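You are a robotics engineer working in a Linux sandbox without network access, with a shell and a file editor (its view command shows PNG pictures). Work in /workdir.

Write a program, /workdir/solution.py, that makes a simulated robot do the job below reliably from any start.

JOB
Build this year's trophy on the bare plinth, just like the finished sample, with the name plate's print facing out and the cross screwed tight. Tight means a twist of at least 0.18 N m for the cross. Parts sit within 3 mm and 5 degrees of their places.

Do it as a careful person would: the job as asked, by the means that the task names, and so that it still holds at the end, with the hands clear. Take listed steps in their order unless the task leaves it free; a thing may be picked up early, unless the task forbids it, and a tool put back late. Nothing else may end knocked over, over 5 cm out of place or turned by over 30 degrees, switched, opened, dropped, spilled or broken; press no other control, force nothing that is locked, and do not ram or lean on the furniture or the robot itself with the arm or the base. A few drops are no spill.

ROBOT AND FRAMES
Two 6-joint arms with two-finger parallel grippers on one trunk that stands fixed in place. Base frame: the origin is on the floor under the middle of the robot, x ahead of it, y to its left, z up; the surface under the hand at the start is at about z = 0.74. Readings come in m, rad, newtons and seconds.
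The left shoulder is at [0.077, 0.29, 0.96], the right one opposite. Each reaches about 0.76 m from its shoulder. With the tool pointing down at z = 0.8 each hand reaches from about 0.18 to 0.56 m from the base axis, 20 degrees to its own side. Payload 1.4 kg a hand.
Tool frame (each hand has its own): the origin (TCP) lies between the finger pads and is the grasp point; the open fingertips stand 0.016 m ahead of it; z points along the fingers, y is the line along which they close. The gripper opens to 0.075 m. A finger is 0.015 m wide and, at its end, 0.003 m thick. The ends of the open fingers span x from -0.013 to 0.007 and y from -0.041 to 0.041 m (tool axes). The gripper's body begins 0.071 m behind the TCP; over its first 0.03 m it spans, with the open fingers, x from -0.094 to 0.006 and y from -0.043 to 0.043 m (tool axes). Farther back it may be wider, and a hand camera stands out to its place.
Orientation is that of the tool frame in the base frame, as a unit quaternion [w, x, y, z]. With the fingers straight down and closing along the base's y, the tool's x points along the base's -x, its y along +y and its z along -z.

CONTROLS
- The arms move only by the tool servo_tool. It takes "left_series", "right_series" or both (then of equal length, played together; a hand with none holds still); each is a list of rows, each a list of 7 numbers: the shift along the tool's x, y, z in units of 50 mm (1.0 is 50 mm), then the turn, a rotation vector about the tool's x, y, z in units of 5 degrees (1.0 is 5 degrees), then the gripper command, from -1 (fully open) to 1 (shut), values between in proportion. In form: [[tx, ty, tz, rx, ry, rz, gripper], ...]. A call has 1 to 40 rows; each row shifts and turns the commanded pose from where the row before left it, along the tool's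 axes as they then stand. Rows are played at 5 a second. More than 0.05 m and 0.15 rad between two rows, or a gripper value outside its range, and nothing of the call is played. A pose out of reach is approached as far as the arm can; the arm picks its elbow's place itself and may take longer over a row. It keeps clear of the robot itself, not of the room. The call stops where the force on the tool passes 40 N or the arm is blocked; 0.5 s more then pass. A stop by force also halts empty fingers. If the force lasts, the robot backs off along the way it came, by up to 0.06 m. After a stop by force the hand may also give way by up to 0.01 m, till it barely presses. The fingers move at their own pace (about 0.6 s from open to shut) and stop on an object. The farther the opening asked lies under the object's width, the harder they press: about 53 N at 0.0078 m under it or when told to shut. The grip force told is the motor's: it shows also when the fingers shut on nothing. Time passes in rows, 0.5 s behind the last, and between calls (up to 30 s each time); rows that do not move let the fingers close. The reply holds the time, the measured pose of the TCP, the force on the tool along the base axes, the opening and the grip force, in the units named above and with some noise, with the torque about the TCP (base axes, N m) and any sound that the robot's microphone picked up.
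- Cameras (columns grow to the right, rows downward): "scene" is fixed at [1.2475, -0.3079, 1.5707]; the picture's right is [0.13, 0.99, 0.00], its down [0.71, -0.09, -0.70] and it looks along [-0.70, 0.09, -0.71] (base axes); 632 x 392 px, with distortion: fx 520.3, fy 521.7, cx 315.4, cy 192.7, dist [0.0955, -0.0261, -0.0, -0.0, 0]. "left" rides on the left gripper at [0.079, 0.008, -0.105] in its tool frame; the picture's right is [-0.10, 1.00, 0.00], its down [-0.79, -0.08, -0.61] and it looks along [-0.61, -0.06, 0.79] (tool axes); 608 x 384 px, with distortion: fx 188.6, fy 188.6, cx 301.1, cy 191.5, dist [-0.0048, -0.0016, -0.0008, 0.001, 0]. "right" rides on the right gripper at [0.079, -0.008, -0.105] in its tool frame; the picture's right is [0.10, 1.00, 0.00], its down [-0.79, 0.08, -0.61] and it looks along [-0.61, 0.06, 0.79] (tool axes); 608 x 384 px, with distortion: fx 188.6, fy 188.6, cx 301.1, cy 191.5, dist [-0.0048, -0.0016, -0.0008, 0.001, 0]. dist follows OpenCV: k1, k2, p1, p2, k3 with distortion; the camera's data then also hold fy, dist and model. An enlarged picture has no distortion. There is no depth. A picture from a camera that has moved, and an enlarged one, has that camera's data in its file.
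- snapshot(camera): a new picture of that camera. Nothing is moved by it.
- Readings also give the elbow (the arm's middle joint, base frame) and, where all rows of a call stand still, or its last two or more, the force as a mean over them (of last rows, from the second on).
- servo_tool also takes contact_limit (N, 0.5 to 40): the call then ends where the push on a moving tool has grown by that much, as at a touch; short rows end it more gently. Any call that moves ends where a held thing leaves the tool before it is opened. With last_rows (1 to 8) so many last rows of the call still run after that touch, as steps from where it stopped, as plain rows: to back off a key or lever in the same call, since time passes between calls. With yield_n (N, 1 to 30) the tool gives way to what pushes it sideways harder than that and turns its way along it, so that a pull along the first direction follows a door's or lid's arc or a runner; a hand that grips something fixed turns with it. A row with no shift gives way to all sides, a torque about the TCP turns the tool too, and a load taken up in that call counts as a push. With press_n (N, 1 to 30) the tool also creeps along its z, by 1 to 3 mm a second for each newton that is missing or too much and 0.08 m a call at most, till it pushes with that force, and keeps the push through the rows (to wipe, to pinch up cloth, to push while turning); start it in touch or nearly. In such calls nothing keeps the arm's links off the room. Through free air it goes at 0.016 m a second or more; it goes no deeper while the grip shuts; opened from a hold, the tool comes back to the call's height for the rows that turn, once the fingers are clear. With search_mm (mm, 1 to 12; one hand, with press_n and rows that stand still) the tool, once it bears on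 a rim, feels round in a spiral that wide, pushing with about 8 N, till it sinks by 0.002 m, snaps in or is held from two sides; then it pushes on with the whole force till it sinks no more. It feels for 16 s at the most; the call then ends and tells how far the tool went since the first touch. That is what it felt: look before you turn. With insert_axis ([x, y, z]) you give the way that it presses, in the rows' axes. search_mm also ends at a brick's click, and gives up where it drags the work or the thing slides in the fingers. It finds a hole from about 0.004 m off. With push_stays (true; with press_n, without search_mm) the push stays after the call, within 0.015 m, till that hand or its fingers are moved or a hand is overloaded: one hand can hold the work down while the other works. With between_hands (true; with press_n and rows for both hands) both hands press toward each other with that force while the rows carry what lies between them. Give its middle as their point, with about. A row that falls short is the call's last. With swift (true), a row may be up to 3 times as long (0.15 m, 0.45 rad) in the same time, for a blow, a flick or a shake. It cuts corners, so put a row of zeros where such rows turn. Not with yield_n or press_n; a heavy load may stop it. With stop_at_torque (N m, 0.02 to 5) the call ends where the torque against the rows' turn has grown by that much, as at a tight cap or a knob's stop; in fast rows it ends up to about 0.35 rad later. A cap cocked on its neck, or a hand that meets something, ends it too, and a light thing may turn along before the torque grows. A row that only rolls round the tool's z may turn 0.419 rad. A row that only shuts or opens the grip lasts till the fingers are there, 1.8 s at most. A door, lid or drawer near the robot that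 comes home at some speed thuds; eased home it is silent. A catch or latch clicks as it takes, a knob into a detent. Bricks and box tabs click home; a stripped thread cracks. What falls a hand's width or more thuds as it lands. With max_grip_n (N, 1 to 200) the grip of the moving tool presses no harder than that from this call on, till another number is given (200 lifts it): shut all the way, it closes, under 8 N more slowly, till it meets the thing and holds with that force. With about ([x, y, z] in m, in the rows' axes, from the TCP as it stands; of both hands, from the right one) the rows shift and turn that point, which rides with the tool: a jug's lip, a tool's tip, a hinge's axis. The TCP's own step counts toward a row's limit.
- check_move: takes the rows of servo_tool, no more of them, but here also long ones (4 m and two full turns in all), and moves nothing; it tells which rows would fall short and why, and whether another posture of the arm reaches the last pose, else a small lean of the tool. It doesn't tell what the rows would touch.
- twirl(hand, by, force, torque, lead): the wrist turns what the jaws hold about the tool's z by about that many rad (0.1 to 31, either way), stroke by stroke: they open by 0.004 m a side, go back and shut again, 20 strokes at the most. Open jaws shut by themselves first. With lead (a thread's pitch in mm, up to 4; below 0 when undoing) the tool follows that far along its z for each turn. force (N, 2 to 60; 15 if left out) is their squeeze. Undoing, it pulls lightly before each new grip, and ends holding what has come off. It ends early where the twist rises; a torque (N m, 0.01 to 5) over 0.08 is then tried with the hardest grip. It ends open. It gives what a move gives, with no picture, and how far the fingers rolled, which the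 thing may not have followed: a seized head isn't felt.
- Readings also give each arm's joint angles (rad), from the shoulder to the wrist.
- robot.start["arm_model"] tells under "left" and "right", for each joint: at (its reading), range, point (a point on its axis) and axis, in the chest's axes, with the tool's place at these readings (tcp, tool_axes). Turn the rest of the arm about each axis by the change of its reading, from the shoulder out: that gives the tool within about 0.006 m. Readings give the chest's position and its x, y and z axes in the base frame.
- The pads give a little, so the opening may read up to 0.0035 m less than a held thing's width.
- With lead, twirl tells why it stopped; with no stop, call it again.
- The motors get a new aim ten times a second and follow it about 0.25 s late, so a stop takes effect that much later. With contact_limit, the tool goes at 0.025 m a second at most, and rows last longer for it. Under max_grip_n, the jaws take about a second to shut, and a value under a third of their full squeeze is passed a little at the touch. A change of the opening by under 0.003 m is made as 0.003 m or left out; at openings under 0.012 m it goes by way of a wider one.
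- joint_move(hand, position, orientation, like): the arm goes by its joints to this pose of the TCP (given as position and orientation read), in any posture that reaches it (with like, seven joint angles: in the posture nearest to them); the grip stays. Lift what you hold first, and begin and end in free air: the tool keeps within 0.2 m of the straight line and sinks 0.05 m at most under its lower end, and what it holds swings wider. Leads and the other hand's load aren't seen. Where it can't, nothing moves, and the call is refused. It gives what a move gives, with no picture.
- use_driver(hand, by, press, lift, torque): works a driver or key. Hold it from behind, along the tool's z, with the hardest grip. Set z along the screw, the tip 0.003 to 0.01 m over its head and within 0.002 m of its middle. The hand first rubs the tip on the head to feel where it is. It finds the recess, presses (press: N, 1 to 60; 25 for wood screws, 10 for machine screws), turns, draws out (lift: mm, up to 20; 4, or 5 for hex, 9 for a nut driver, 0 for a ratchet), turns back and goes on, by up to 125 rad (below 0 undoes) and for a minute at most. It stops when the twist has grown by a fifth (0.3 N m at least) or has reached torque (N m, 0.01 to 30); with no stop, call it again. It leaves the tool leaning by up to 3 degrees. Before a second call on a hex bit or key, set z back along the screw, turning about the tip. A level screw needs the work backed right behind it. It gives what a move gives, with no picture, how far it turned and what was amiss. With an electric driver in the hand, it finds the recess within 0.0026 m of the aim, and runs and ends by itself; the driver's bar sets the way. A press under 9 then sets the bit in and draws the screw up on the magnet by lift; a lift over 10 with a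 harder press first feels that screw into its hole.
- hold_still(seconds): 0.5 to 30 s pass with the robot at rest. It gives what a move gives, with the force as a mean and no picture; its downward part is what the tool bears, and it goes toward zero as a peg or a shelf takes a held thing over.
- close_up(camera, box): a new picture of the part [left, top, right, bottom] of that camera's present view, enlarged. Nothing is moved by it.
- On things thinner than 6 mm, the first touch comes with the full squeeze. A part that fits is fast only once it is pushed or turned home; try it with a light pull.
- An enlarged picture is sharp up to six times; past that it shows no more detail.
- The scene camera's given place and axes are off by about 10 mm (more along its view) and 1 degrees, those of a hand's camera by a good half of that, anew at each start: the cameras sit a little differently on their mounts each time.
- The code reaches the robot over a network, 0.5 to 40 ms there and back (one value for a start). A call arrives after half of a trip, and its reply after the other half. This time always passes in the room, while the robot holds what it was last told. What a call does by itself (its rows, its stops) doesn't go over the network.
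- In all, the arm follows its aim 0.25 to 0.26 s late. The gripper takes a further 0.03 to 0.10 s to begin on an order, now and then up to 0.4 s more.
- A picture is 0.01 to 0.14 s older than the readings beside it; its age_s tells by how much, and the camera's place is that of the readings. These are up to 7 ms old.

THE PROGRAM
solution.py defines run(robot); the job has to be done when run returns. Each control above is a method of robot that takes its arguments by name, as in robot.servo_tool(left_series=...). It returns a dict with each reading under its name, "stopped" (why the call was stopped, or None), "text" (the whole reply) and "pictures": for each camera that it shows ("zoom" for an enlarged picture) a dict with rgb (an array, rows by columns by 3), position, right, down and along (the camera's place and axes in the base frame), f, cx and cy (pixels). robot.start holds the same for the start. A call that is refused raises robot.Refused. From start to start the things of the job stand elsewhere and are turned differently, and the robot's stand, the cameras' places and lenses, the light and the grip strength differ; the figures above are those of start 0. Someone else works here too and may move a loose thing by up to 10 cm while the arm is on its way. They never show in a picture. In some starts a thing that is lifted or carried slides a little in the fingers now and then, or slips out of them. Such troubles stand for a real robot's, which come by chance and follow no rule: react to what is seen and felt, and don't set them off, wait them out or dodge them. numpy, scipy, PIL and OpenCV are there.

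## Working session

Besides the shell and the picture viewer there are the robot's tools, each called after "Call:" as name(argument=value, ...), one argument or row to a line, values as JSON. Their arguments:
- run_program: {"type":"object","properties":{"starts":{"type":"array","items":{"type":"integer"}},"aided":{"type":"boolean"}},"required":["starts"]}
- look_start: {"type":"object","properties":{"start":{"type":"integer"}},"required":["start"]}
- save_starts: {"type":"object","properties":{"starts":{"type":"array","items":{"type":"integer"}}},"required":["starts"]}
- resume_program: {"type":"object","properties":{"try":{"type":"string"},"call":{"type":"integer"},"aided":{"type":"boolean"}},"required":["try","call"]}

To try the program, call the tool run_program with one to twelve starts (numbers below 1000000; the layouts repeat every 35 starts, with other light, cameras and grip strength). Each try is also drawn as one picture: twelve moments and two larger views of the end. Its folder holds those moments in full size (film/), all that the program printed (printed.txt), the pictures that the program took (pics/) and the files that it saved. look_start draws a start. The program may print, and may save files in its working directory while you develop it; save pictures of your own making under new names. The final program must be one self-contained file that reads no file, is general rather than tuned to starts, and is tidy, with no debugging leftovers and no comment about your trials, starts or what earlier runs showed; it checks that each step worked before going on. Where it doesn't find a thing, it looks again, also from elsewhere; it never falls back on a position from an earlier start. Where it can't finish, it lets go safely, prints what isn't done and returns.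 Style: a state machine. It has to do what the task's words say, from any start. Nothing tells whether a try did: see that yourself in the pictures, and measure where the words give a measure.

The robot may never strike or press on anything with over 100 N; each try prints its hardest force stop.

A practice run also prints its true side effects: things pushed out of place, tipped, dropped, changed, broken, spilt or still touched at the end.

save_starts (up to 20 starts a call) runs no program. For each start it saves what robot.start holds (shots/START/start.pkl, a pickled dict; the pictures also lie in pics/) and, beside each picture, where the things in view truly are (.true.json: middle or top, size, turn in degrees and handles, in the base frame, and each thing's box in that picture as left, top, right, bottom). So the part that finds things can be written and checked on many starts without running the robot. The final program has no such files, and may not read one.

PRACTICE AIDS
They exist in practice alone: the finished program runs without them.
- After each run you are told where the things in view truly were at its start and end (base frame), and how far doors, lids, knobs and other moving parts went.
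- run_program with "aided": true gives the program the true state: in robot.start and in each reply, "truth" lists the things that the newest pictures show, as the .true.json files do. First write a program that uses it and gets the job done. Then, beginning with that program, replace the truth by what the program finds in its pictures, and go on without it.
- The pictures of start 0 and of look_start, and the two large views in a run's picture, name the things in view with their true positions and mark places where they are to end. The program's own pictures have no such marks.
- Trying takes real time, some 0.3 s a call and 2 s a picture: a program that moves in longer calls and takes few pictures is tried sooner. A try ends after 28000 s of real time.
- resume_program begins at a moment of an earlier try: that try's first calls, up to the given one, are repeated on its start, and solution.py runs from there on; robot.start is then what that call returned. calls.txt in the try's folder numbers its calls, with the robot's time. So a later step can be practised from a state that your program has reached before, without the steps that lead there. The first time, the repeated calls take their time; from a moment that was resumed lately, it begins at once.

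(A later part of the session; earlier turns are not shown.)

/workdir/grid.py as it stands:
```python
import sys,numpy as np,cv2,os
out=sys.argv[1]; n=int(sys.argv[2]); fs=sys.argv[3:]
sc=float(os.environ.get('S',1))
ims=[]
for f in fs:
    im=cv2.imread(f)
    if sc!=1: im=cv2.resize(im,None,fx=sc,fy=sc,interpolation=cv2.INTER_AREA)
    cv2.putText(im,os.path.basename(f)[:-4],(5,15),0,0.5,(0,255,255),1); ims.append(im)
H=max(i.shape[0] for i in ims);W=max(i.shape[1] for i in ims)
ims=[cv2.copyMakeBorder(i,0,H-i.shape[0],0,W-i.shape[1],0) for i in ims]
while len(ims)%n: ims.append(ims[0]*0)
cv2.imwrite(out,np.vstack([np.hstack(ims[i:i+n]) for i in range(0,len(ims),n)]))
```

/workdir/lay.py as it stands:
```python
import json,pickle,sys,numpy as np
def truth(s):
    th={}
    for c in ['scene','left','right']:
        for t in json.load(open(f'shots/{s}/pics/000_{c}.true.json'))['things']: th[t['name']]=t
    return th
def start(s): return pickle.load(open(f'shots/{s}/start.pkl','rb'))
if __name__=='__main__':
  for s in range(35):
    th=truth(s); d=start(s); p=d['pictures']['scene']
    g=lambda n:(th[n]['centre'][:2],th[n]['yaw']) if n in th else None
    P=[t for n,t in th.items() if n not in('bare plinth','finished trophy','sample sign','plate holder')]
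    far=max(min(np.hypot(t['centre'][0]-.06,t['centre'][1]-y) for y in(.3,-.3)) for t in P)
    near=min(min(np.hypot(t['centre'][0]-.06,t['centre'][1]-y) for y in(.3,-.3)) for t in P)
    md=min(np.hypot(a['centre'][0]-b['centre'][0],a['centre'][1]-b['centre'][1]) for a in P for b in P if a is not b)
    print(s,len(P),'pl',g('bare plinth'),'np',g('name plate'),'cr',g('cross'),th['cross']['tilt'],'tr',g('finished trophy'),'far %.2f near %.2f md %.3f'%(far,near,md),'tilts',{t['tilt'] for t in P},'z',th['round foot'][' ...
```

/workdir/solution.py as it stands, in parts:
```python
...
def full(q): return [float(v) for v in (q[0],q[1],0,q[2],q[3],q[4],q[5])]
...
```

View /workdir/v/a.png

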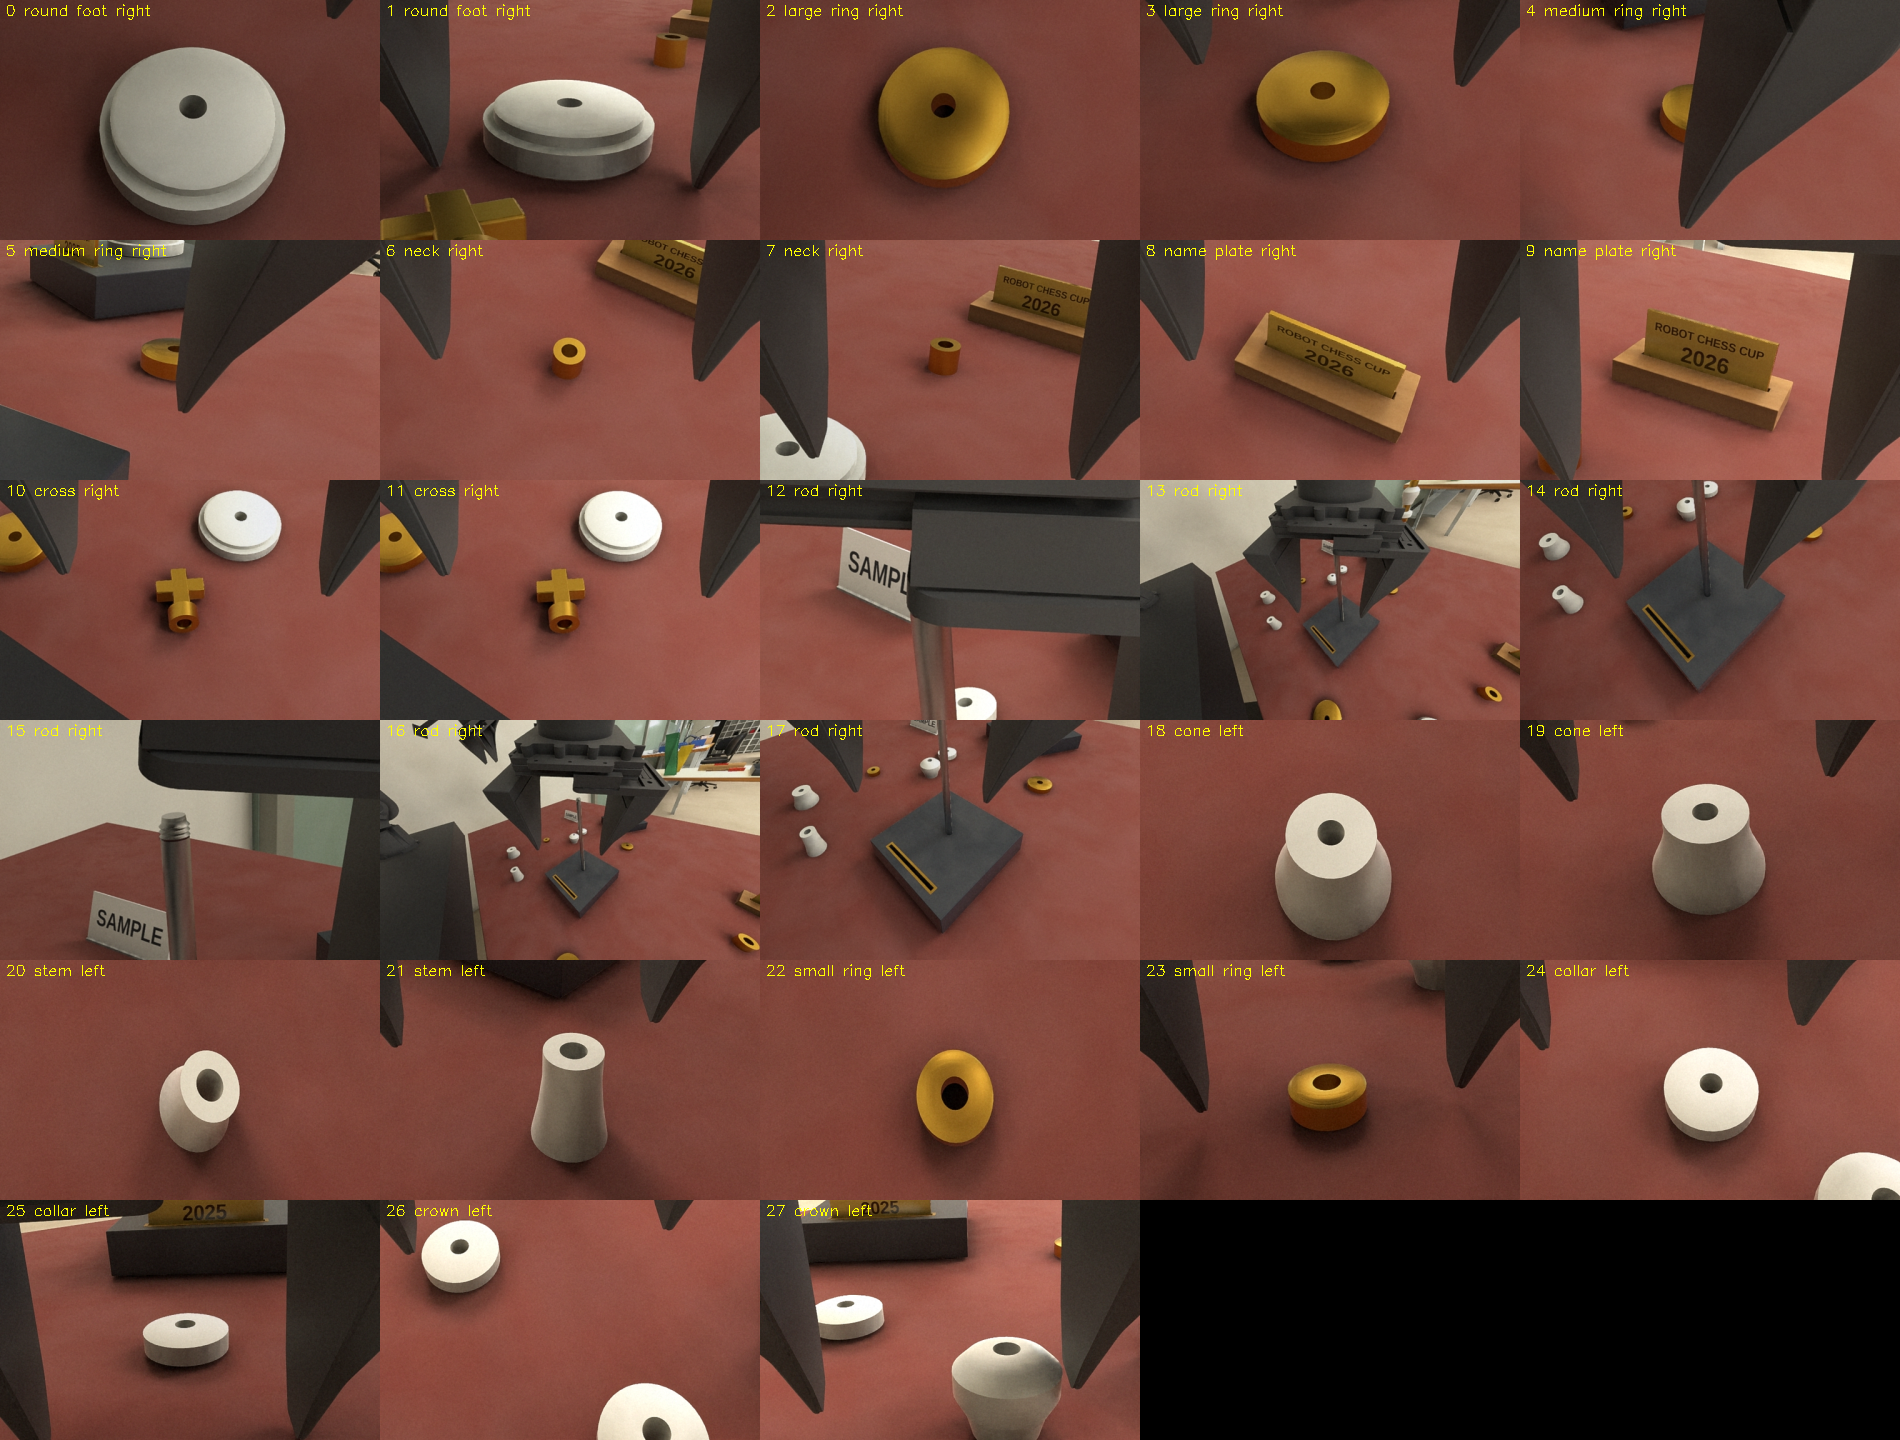

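```bash
cd /workdir; python3 - <<'E'
import pickle,cv2,numpy as np
o=pickle.load(open('runs/007_start1/shots.pkl','rb'))
def cr(i,x,y,w,h,s):
    im=o[i][3]['rgb'][::-1,::-1,::-1][y:y+h,x:x+w]
    return cv2.resize(im,(w*s,h*s),interpolation=cv2.INTER_CUBIC)
a=np.hstack([cr(15,230,130,120,120,4),cr(10,228,125,120,120,4),cr(17,170,170,160,160,3)])
cv2.imwrite('v/a.png',a)
for i in (0,1): print(o[i][2])
print(o[15][3]['f'])
E
```

```text
{'tag': 'lin', 'qc': array([2.52057073e-01, 1.76518077e-01, 2.22471397e+00, 4.40316957e-01,
       1.57080132e+00, 3.47603654e-04]), 'pc': array([ 0.35536937, -0.2240173 ,  0.837     ]), 'Rc': array([[-0.92521353, -0.24913508,  0.28620208],
       [-0.23800783,  0.96846875,  0.07362445],
       [-0.29552021,  0.        , -0.95533649]]), 'q': array([ 0.251,  0.26 ,  2.306,  0.278,  1.562, -0.009]), 'p': array([ 0.3502, -0.2246,  0.7995]), 'R': array([[-0.92414683, -0.25931403,  0.280551  ],
       [-0.24647633,  0.96577745,  0.08076722],
       [-0.2918939 ,  0.0054916 , -0.95643494]]), 'F': array([-1.6, -0.1,  0.5]), 'T': array([0.04, 0.07, 0.04]), 't': 10.0, 'w': 0.075, 'stop': None}
{'tag': 'lin', 'qc': array([ 2.52194233e-01,  1.16390143e-01,  2.83411951e+00, -4.28961904e-01,
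        1.57095996e+00,  4.20104754e-04]), 'pc': array([ 0.31178828, -0.23522838,  0.772     ]), 'Rc': array([[-0.78821585, -0.24913508,  0.56271439],
       [-0.20276567,  0.96846875,  0.14475624],
       [-0.58103516,  0.        , -0.81387846]]), 'q': array([ 0.251,  0.208,  2.749, -0.316,  1.566, -0.007]), 'p': array([ 0.3074, -0.2357,  0.7568]), 'R': array([[-0.84736894, -0.25814933,  0.46403104],
       [-0.22570984,  0.96610396,  0.12529246],
       [-0.48064639,  0.00143256, -0.87691333]]), 'F': array([-2.1,  0.6,  1.7]), 'T': array([-0.02, -0.05,  0.  ]), 't': 11.5, 'w': 0.075, 'stop': 'stopped in row 5 (right hand): the force on the tool passed its limit at 59 N (the readings are from after the stop); the commanded pose is now the measured one'}
1124.8
```

View /workdir/v/a.png

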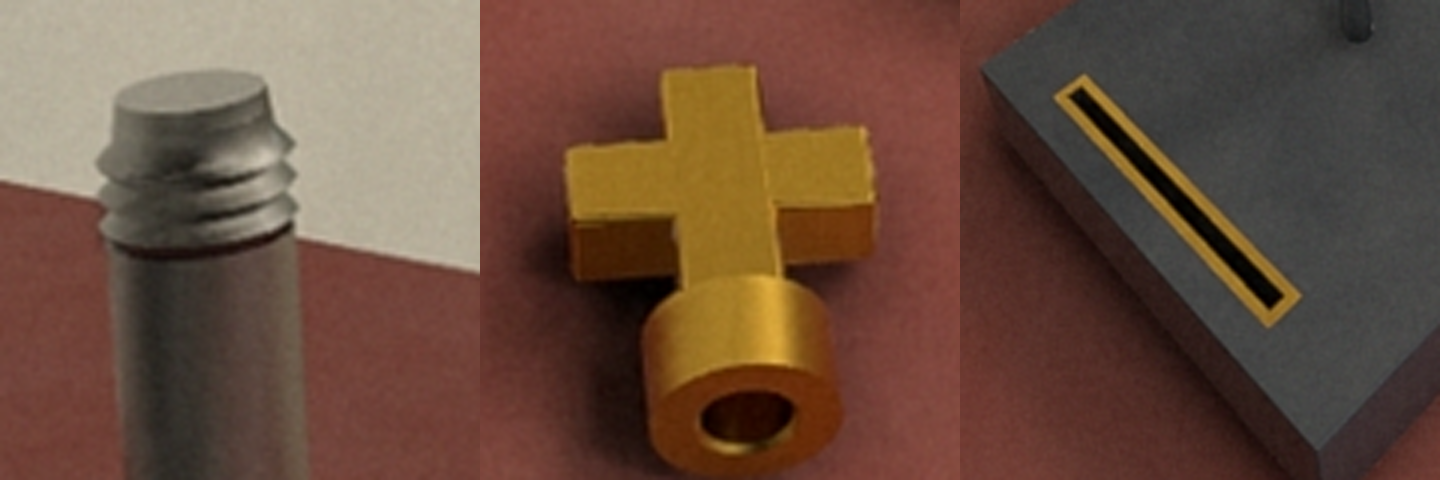

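```bash
cd /workdir
cat > dev/a_geo.py <<'E'
import numpy as np
import cv2
from scipy.optimize import least_squares
from scipy.spatial.transform import Rotation

MM = 0.001
DEG = np.pi / 180
UP = np.array([0.0, 0.0, 1.0])


# ---------------------------------------------------------------- geometry

def turn(vector):
    """Rotation matrix of a rotation vector."""
    return cv2.Rodrigues(np.asarray(vector, float))[0]


def turn_vector(matrix):
    return Rotation.from_matrix(matrix).as_rotvec()


def pose(rotation=None, position=(0, 0, 0)):
    result = np.eye(4)
    if rotation is not None:
        result[:3, :3] = rotation
    result[:3, 3] = position
    return result


def standing(x, y, z, yaw=0.0):
    return pose(turn([0, 0, yaw]), (x, y, z))


def inverse(frame):
    return pose(frame[:3, :3].T, -frame[:3, :3].T @ frame[:3, 3])


def apply(frame, points):
    return np.asarray(points, float) @ frame[:3, :3].T + frame[:3, 3]


def shifted(frame, shift):
    return pose(frame[:3, :3], frame[:3, 3] + shift)


def unit(vector):
    return np.asarray(vector, float) / np.linalg.norm(vector)


def wrap(angle):
    return (angle + np.pi) % (2 * np.pi) - np.pi


def angle_between(a, b):
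    return float(np.arccos(np.clip(unit(a) @ unit(b), -1, 1)))


def bearing(vector):
    return float(np.arctan2(vector[1], vector[0]))


def level(heading):
    return np.array([np.cos(heading), np.sin(heading), 0.0])


def leaning(heading, lean):
    """Tool axes with a level closing line and the fingers leaning from straight down toward the heading."""
    return turn([0, 0, heading]) @ turn([0, -lean, 0]) @ np.diag([-1.0, 1.0, -1.0])


def circle(radius, height, count=40):
    angles = np.arange(count) * 2 * np.pi / count
    return np.c_[radius * np.cos(angles), radius * np.sin(angles), np.full(count, height)]


def block(xs, ys, zs):
    return np.array([[x, y, z] for x in xs for y in ys for z in zs]) * MM


def lathe(profile):
    """Convex slices of a turned shape, from (radius, height) pairs in mm."""
    return [np.vstack([circle(*a), circle(*b)]) * MM for a, b in zip(profile, profile[1:]) if b[1] > a[1]]

E
cat > dev/c_view.py <<'E'

# ---------------------------------------------------------------- pictures

class View:
    """An enlarged (distortion-free) picture, its lens and its material maps."""

    def __init__(self, picture, table_colour=None):
        self.rgb = picture["rgb"].astype(np.float32)
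        self.height, self.width = self.rgb.shape[:2]
        self.focal = picture["f"]
        self.centre = np.array([picture["cx"], picture["cy"]])
        logs = np.log(cv2.GaussianBlur(self.rgb, (0, 0), 0.9) + 6.0)
        green, blue, light = logs[..., 1] - logs[..., 0], logs[..., 2] - logs[..., 1], logs[..., 1]
        reddish = (green < -0.42) & (blue > -0.5) & (logs[..., 0] > 3.7)
        if reddish.mean() > 0.15 or table_colour is None:
            table_colour = [float(np.median(m[reddish])) for m in (green, blue, light)] if reddish.any() \
                else [-0.68, -0.12, 4.2]
        self.table_colour = table_colour
        green, blue, light = (m - c for m, c in zip((green, blue, light), table_colour))
        brass = ramp(-blue, 0.25, 0.55)
        grey = ramp(green, 0.17, 0.37) * (1 - brass)
        bright = ramp(light, 0.0, 0.3)
        self.maps = {"brass": brass, "grey": grey, "white": grey * bright, "dark": grey * (1 - bright),
                     "table": (1 - brass) * (1 - grey)}

    def project(self, points):
        return points[..., :2] / np.maximum(points[..., 2:], 0.005) * self.focal + self.centre

    def ray(self, pixel):
        return np.r_[(np.asarray(pixel) - self.centre) / self.focal, 1.0]

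    def contains(self, pixels, margin=0.0):
        return np.all((pixels > margin) & (pixels < [self.width - 1 - margin, self.height - 1 - margin]), axis=-1)

    def across(self, image, pixels, normals, offsets):
        """Samples of an image along the normals through the pixels."""
        at = (pixels[:, None] + offsets[None, :, None] * normals[:, None]).astype(np.float32)
        return cv2.remap(image, at[..., 0], at[..., 1], cv2.INTER_LINEAR, borderMode=cv2.BORDER_REPLICATE)

    def material_edges(self, pixels, normals, material, reach):
        """Offsets at which a material ends along each normal, and how clearly it does."""
        band = int(np.clip(reach // 2, 2, 6))
        offsets = np.arange(-reach - band, reach + band) + 0.5
        sums = np.cumsum(np.pad(self.across(self.maps[material], pixels, normals, offsets), ((0, 0), (1, 0))), 1)
        step = (2 * sums[:, band:-band] - sums[:, :-2 * band] - sums[:, 2 * band:]) / band
        places = np.arange(-reach, reach + 1)
        best = np.argmax(step * (1 - 0.3 * np.abs(places) / reach), 1)
        return places[best].astype(float), step[np.arange(len(best)), best]

    def colour_edges(self, pixels, normals, reach):
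        """Sub-pixel offsets of the strongest colour step along each normal, and its clarity."""
        offsets = np.arange(-reach - 2, reach + 2.01, 0.5)
        colours = self.across(self.rgb, pixels, normals, offsets)
        smooth = (colours[:, :-2] + colours[:, 1:-1] + colours[:, 2:]) / 3
        step = np.linalg.norm(smooth[:, 4:] - smooth[:, :-4], axis=2)
        places = offsets[3:-3]
        best = 1 + np.argmax((step * (1 - 0.4 * np.abs(places) / reach))[:, 1:-1], 1)
        before, peak, after = (step[np.arange(len(best)), best + k] for k in (-1, 0, 1))
        fraction = np.clip((before - after) / np.minimum(2 * (before - 2 * peak + after), -1e-3), -1, 1)
        return places[best] + 0.5 * fraction, np.clip((peak - 4) / 16, 0, 1)


def ramp(values, low, high):
    return np.clip((values - low) / (high - low), 0, 1).astype(np.float32)


def hull_of(view, points):
    """Indices and pixels of the convex outline of camera-frame points, with its outward normals."""
    pixels = view.project(points)
    order = cv2.convexHull(pixels.astype(np.float32), returnPoints=False, clockwise=False).ravel()
    sides = np.roll(pixels[order], -1, 0) - pixels[order]
    lengths = np.maximum(np.linalg.norm(sides, axis=1), 1e-9)
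    return order, pixels[order], np.c_[sides[:, 1], -sides[:, 0]] / lengths[:, None], lengths


def within(hull, pixels, margin=0.0):
    _, corners, normals, _ = hull
    return np.all(pixels @ normals.T - np.sum(corners * normals, 1) < margin, axis=1)


def outline(view, pieces, frame, covers=(), spacing=3.0):
    """Points on the visible silhouette of a union of convex pieces (in their own frame) and their normals.

    frame takes the pieces into the camera's frame; covers are pieces that hide them, already in that frame.
    """
    placed = [apply(frame, piece) for piece in pieces]
    hulls = [hull_of(view, points) for points in placed]
    points, normals, owners = [], [], []
    for index, (piece, (order, _, outward, lengths)) in enumerate(zip(pieces, hulls)):
        ends = np.cumsum(lengths)
        at = np.arange(0.5, ends[-1], max(spacing, ends[-1] / 600))
        side = np.searchsorted(ends, at)
        share = (1 - (ends[side] - at) / lengths[side])[:, None]
        points.append(piece[order[side]] * (1 - share) + piece[np.roll(order, -1)[side]] * share)
        normals.append(outward[side])
        owners.append(np.full(len(at), index))
    points, normals, owners = np.vstack(points), np.vstack(normals), np.concatenate(owners)
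    pixels = view.project(apply(frame, points))
    keep = view.contains(pixels, 3)
    for index, hull in enumerate(hulls):
        keep &= (owners == index) | ~within(hull, pixels + 0.3 * normals)
    for cover in covers:
        keep &= ~within(hull_of(view, cover), pixels, 2 + view.focal * 0.004)
    return points[keep], normals[keep]


def silhouette(view, pieces, frame):
    mask = np.zeros((view.height, view.width), np.uint8)
    for piece in pieces:
        corners = np.clip(hull_of(view, apply(frame, piece))[1], -4000, 4000)
        cv2.fillConvexPoly(mask, np.round(corners * 8).astype(np.int32), 1, shift=3)
    return mask > 0


class Fit:
    """A shape's pose in the camera's frame, fitted to the edges in one or more views from one place.

    features: (view, convex pieces, material or None, covers) for each outline that is to be matched.
    spread: how far the guess may be off, along and about the shape's own axes.
    """

    def __init__(self, features, guess, spread, reaches=(24, 12, 6, -3, -2)):
        self.frame, self.support, self.error = guess, 0.0, np.inf
        self.covariance = np.diag(np.square(spread))
        change = np.zeros(6)
        for reach in reaches:
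            matches = [self.match(*feature, reach) for feature in features]
            if sum(np.count_nonzero(match[-1] > 0.3) for match in matches) < 12:
                self.support = 0.0
                return
            for _ in range(4):
                slopes, misses, weights = (np.concatenate(part) for part in
                                           zip(*(self.linearise(*match) for match in matches)))
                scale = max(0.6, abs(reach) / 4)
                trust = weights / (1 + (misses / scale) ** 2) ** 2 / (2.5 * scale) ** 2
                information = (slopes.T * trust) @ slopes + np.diag(1 / np.square(spread))
                change += np.linalg.solve(information, (slopes.T * trust) @ misses - change / np.square(spread))
                self.frame = guess @ pose(turn(change[3:]), change[:3])
        self.covariance = np.linalg.inv(information)
        close = (np.abs(misses) < 1.2) & (weights > 0.3)
        self.support = float(close.mean())
        self.error = float(np.sqrt(np.mean(misses[close] ** 2))) if close.any() else np.inf

    def match(self, view, pieces, material, covers, reach):
        """Positive reaches look for the end of the material, negative ones for the exact colour step."""
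        points, normals = outline(view, pieces, self.frame, covers)
        pixels = view.project(apply(self.frame, points))
        if not len(points):
            offsets = weights = np.zeros(0)
        elif reach > 0 and material:
            offsets, weights = view.material_edges(pixels, normals, material, reach)
            weights = np.where(weights > 0.3, weights, 0.0)
        else:
            offsets, weights = view.colour_edges(pixels, normals, abs(reach))
        return view, points, normals, pixels + offsets[:, None] * normals, weights

    def linearise(self, view, points, normals, targets, weights):
        seen = apply(self.frame, points)
        depth = np.maximum(seen[:, 2:], 0.005)
        along = view.focal / depth * np.c_[normals, -np.sum(normals * seen[:, :2], 1) / depth[:, 0]]
        along = along @ self.frame[:3, :3]
        return np.c_[along, np.cross(points, along)], np.sum((targets - view.project(seen)) * normals, 1), weights

E
cat > dev/b_shapes.py <<'E'
PROFILES = {
    "round foot": [(29, 0), (29, 7), (26, 7), (26, 11), (17, 13), (6, 14)],
    "large ring": [(23, 0), (23, 7), (16, 9), (6, 10)],
    "cone": [(20, 0), (19.5, 5), (17.5, 10), (15.5, 15), (14, 20), (13.5, 26)],
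    "medium ring": [(17, 0), (17, 7), (12, 9), (6, 10)],
    "stem": [(13, 0), (12.5, 6), (11, 13), (9.8, 20), (9.2, 27), (9, 34)],
    "small ring": [(12, 0), (12, 7.5), (9, 9.2), (6, 10)],
    "collar": [(18, 0), (18, 8), (12, 11), (6, 13)],
    "neck": [(8.5, 0), (8.5, 15)],
    "crown": [(11, 0), (12, 6), (14.5, 12), (17, 18), (17.5, 24), (12, 28), (6, 31)],
}
E
cat > dev/t5.py <<'E'
import sys,pickle; sys.path[:0]=['/workdir','/workdir/dev']
for f in('a_geo','b_shapes','c_view'): exec(open(f'dev/{f}.py').read())
o=pickle.load(open('runs/007_start1/shots.pkl','rb'))
def campose(z): return pose(np.c_[z['right'],z['down'],z['along']],z['position'])
ims=[]
for i,(n,h,l,z) in enumerate(o):
    if n not in PROFILES or i in (4,5,26): continue
    v=View(z); mat='brass' if 'ring' in n or n=='neck' else 'grey'
    m=(v.maps['brass' if mat=='brass' else 'white']>.5).astype(np.uint8)
    k,lab,st,cen=cv2.connectedComponentsWithStats(m)
    j=min((j for j in range(1,k) if st[j,4]>1000),key=lambda j:np.hypot(*(cen[j]-[304,192]))-(150 if i==27 and cen[j][1]<150 else 0))
    C=campose(z); P=PROFILES[n]; H=P[-1][1]*MM
    d=C[:3,:3]@v.ray(cen[j]); p=C[:3,3]+d*(0.74+H/2-C[2,3])/d[2]
    G=inverse(C)@standing(p[0],p[1],.74)
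    pcs=lathe(P)
    for _ in range(3):
        s=silhouette(v,pcs,G); c=apply(G,[0,0,H/2]); G=shifted(G,c*(np.sqrt(s.sum()/st[j,4])-1))
    F=Fit([(v,pcs,mat,())],G,[.02,.02,.02,.06,.06,1e-4])
    W=C@F.frame
    print(i,n,np.round(W[:3,3],4),np.round(W[:3,2],3),round(F.support,2),round(F.error,2),np.round(v.table_colour,2))
    pts,_=outline(v,pcs,F.frame); u=v.project(apply(F.frame,pts)); c=u.mean(0); r=np.abs(u-c).max()+10; s=190/r
    im=cv2.warpAffine(z['rgb'][:,:,::-1],np.array([[-s,0,190+s*c[0]],[0,-s,190+s*c[1]]]),(380,380),flags=cv2.INTER_CUBIC)
    for a in 190-s*(u-c): cv2.circle(im,(int(a[0]*8),int(a[1]*8)),6,(0,255,0),-1,cv2.LINE_AA,3)
    ims.append(im)
while len(ims)%5: ims.append(ims[0]*0)
cv2.imwrite('v/a.png',np.vstack([np.hstack(ims[i:i+5]) for i in range(0,len(ims),5)]))
E
python3 dev/t5.py
```

```text
0 round foot [ 0.3367 -0.2305  0.7413] [-0.019 -0.011  1.   ] 0.87 0.53 [-0.54 -0.14  4.  ]
1 round foot [ 0.3357 -0.2294  0.7408] [-0.031 -0.008  0.999] 0.97 0.5 [-0.51 -0.14  4.31]
2 large ring [ 0.2393 -0.1077  0.7428] [ 0.005 -0.048  0.999] 0.97 0.27 [-0.56 -0.14  4.2 ]
3 large ring [ 0.2414 -0.1047  0.7443] [-0.02  -0.053  0.998] 0.97 0.29 [-0.56 -0.14  4.14]
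6 neck [ 0.4491 -0.2525  0.7395] [ 0.009 -0.011  1.   ] 0.94 0.25 [-0.54 -0.14  4.45]
7 neck [ 0.4499 -0.2497  0.74  ] [-0.015 -0.005  1.   ] 1.0 0.18 [-0.53 -0.14  4.46]
18 cone [0.2693 0.2281 0.7368] [ 0.087 -0.032  0.996] 0.78 0.6 [-0.57 -0.16  4.28]
19 cone [0.2771 0.2265 0.7373] [-0.012  0.027  1.   ] 0.64 0.42 [-0.57 -0.16  4.26]
20 stem [0.2437 0.1165 0.7389] [ 0.024 -0.03   0.999] 0.76 0.38 [-0.57 -0.16  4.29]
21 stem [0.2478 0.1168 0.7369] [0.032 0.012 0.999] 0.63 0.43 [-0.56 -0.16  4.28]
22 small ring [0.3939 0.2079 0.7396] [0.027 0.    1.   ] 0.91 0.2 [-0.58 -0.17  4.31]
23 small ring [0.3984 0.2093 0.7357] [0.001 0.014 1.   ] 0.97 0.32 [-0.56 -0.16  4.16]
24 collar [0.5284 0.143  0.7392] [0.028 0.001 1.   ] 1.0 0.17 [-0.56 -0.16  4.39]
25 collar [0.5317 0.1439 0.7348] [0.027 0.011 1.   ] 0.8 0.26 [-0.54 -0.16  4.28]
27 crown [0.4424 0.1107 0.7229] [-0.02  -0.012  1.   ] 0.53 0.68 [-0.53 -0.15  4.54]
```

View /workdir/v/a.png

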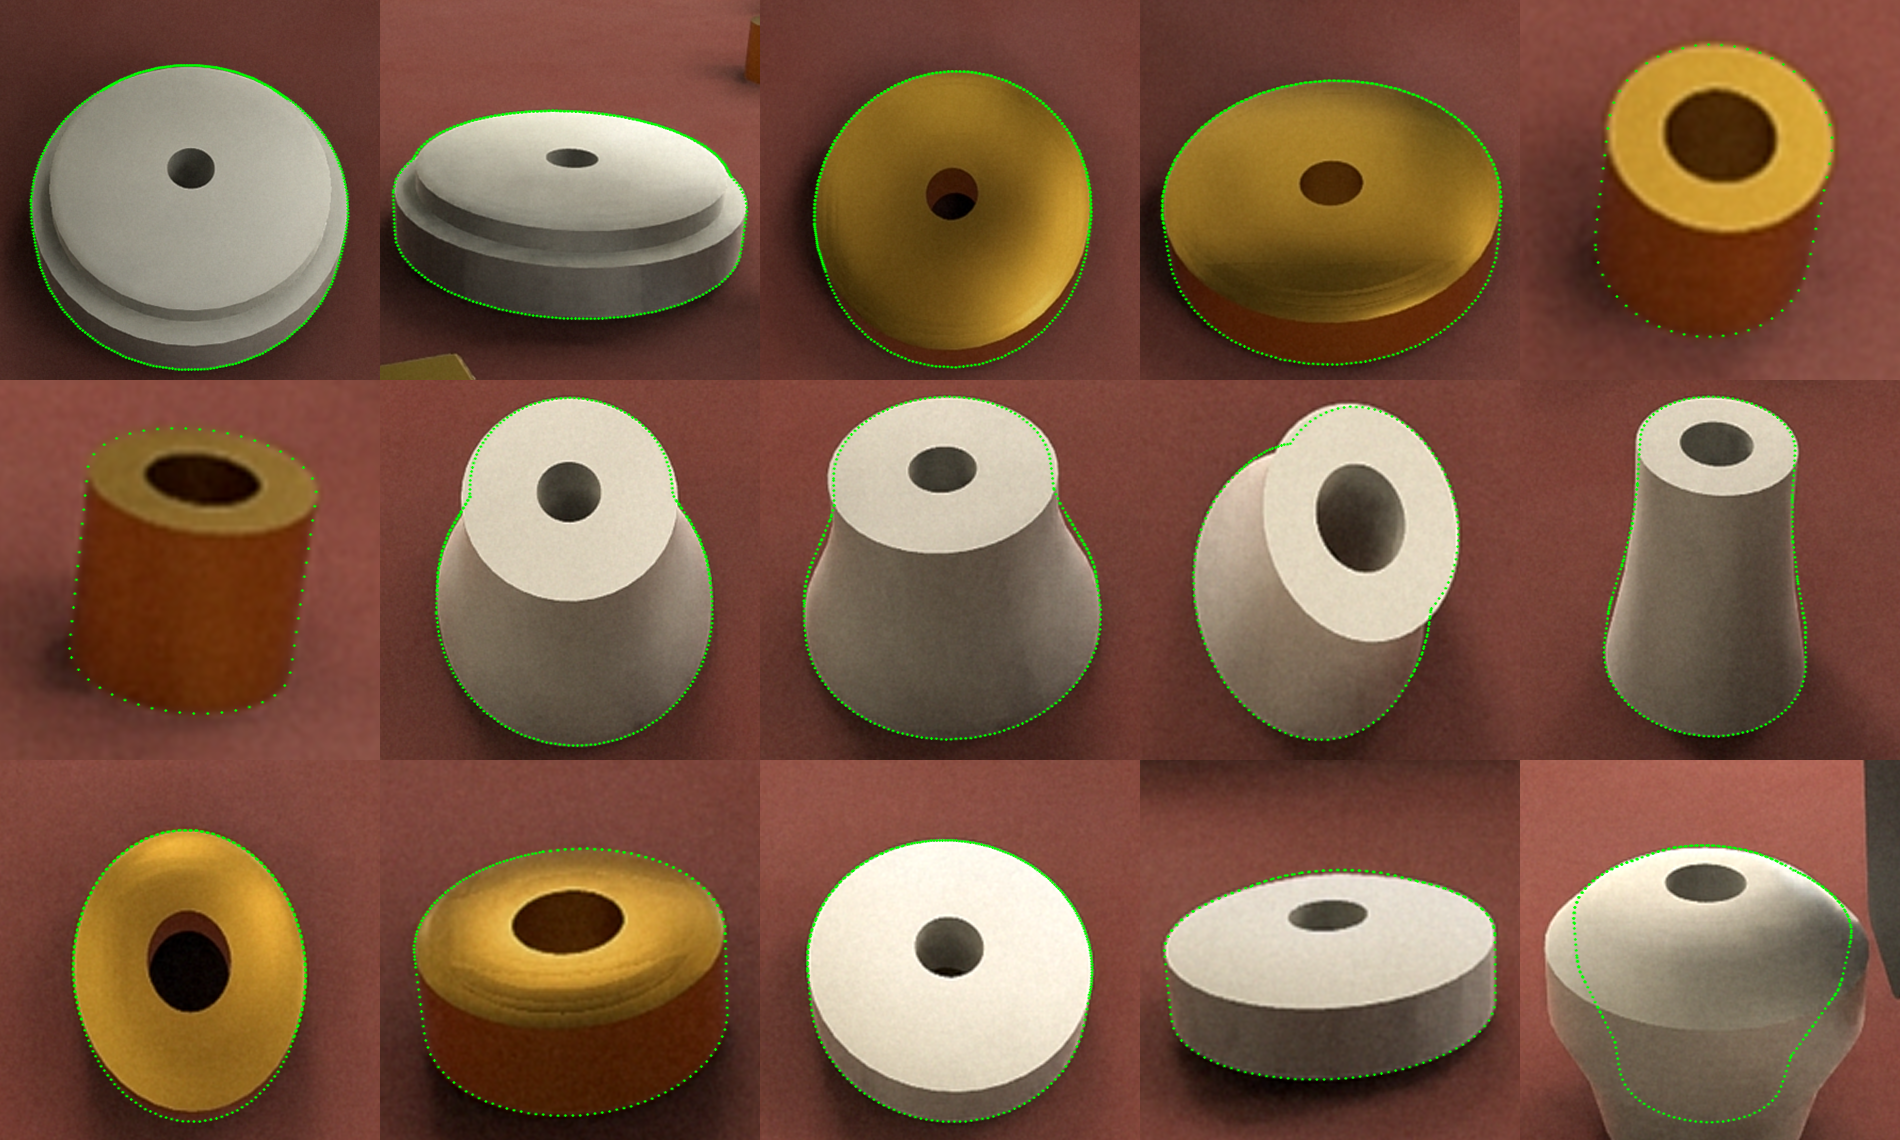

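```bash
cd /workdir; cat > dev/t6.py <<'E'
import sys,pickle; sys.path[:0]=['/workdir','/workdir/dev']
for f in('a_geo','b_shapes','c_view'): exec(open(f'dev/{f}.py').read())
from lay import *
def pj(c,P):
    R=np.array([c['right'],c['down'],c['along']]);K=np.array([[c['f'],0,c['cx']],[0,c['fy'],c['cy']],[0,0,1]])
    return cv2.projectPoints((np.array(P,float)-c['position'])@R.T,np.zeros(3),np.zeros(3),K,c['dist'])[0][:,0]
ims=[]
for s in (7,1,11,13):
    c=start(s)['pictures']['scene'];im=cv2.resize(c['rgb'][:,:,::-1],None,fx=1.5,fy=1.5)
    im=np.clip(im*1.6,0,255).astype(np.uint8)
    def box(xs,ys,zs,col=(0,255,0)):
        P=block(xs,ys,zs);u=pj(c,P)*1.5
        for i in range(8):
            for b in(1,2,4):
                if i&b: cv2.line(im,tuple(u[i].astype(int)),tuple(u[i^b].astype(int)),col,1)
    box((-100,110),(-400,400),(835,893)); box((-25,25),(-25,25),(893,1200),(0,255,255))
    ims.append(im)
cv2.imwrite('v/a.png',np.vstack([np.hstack(ims[:2]),np.hstack(ims[2:])]))
E
python3 dev/t6.py
```

```text
(no output)
```

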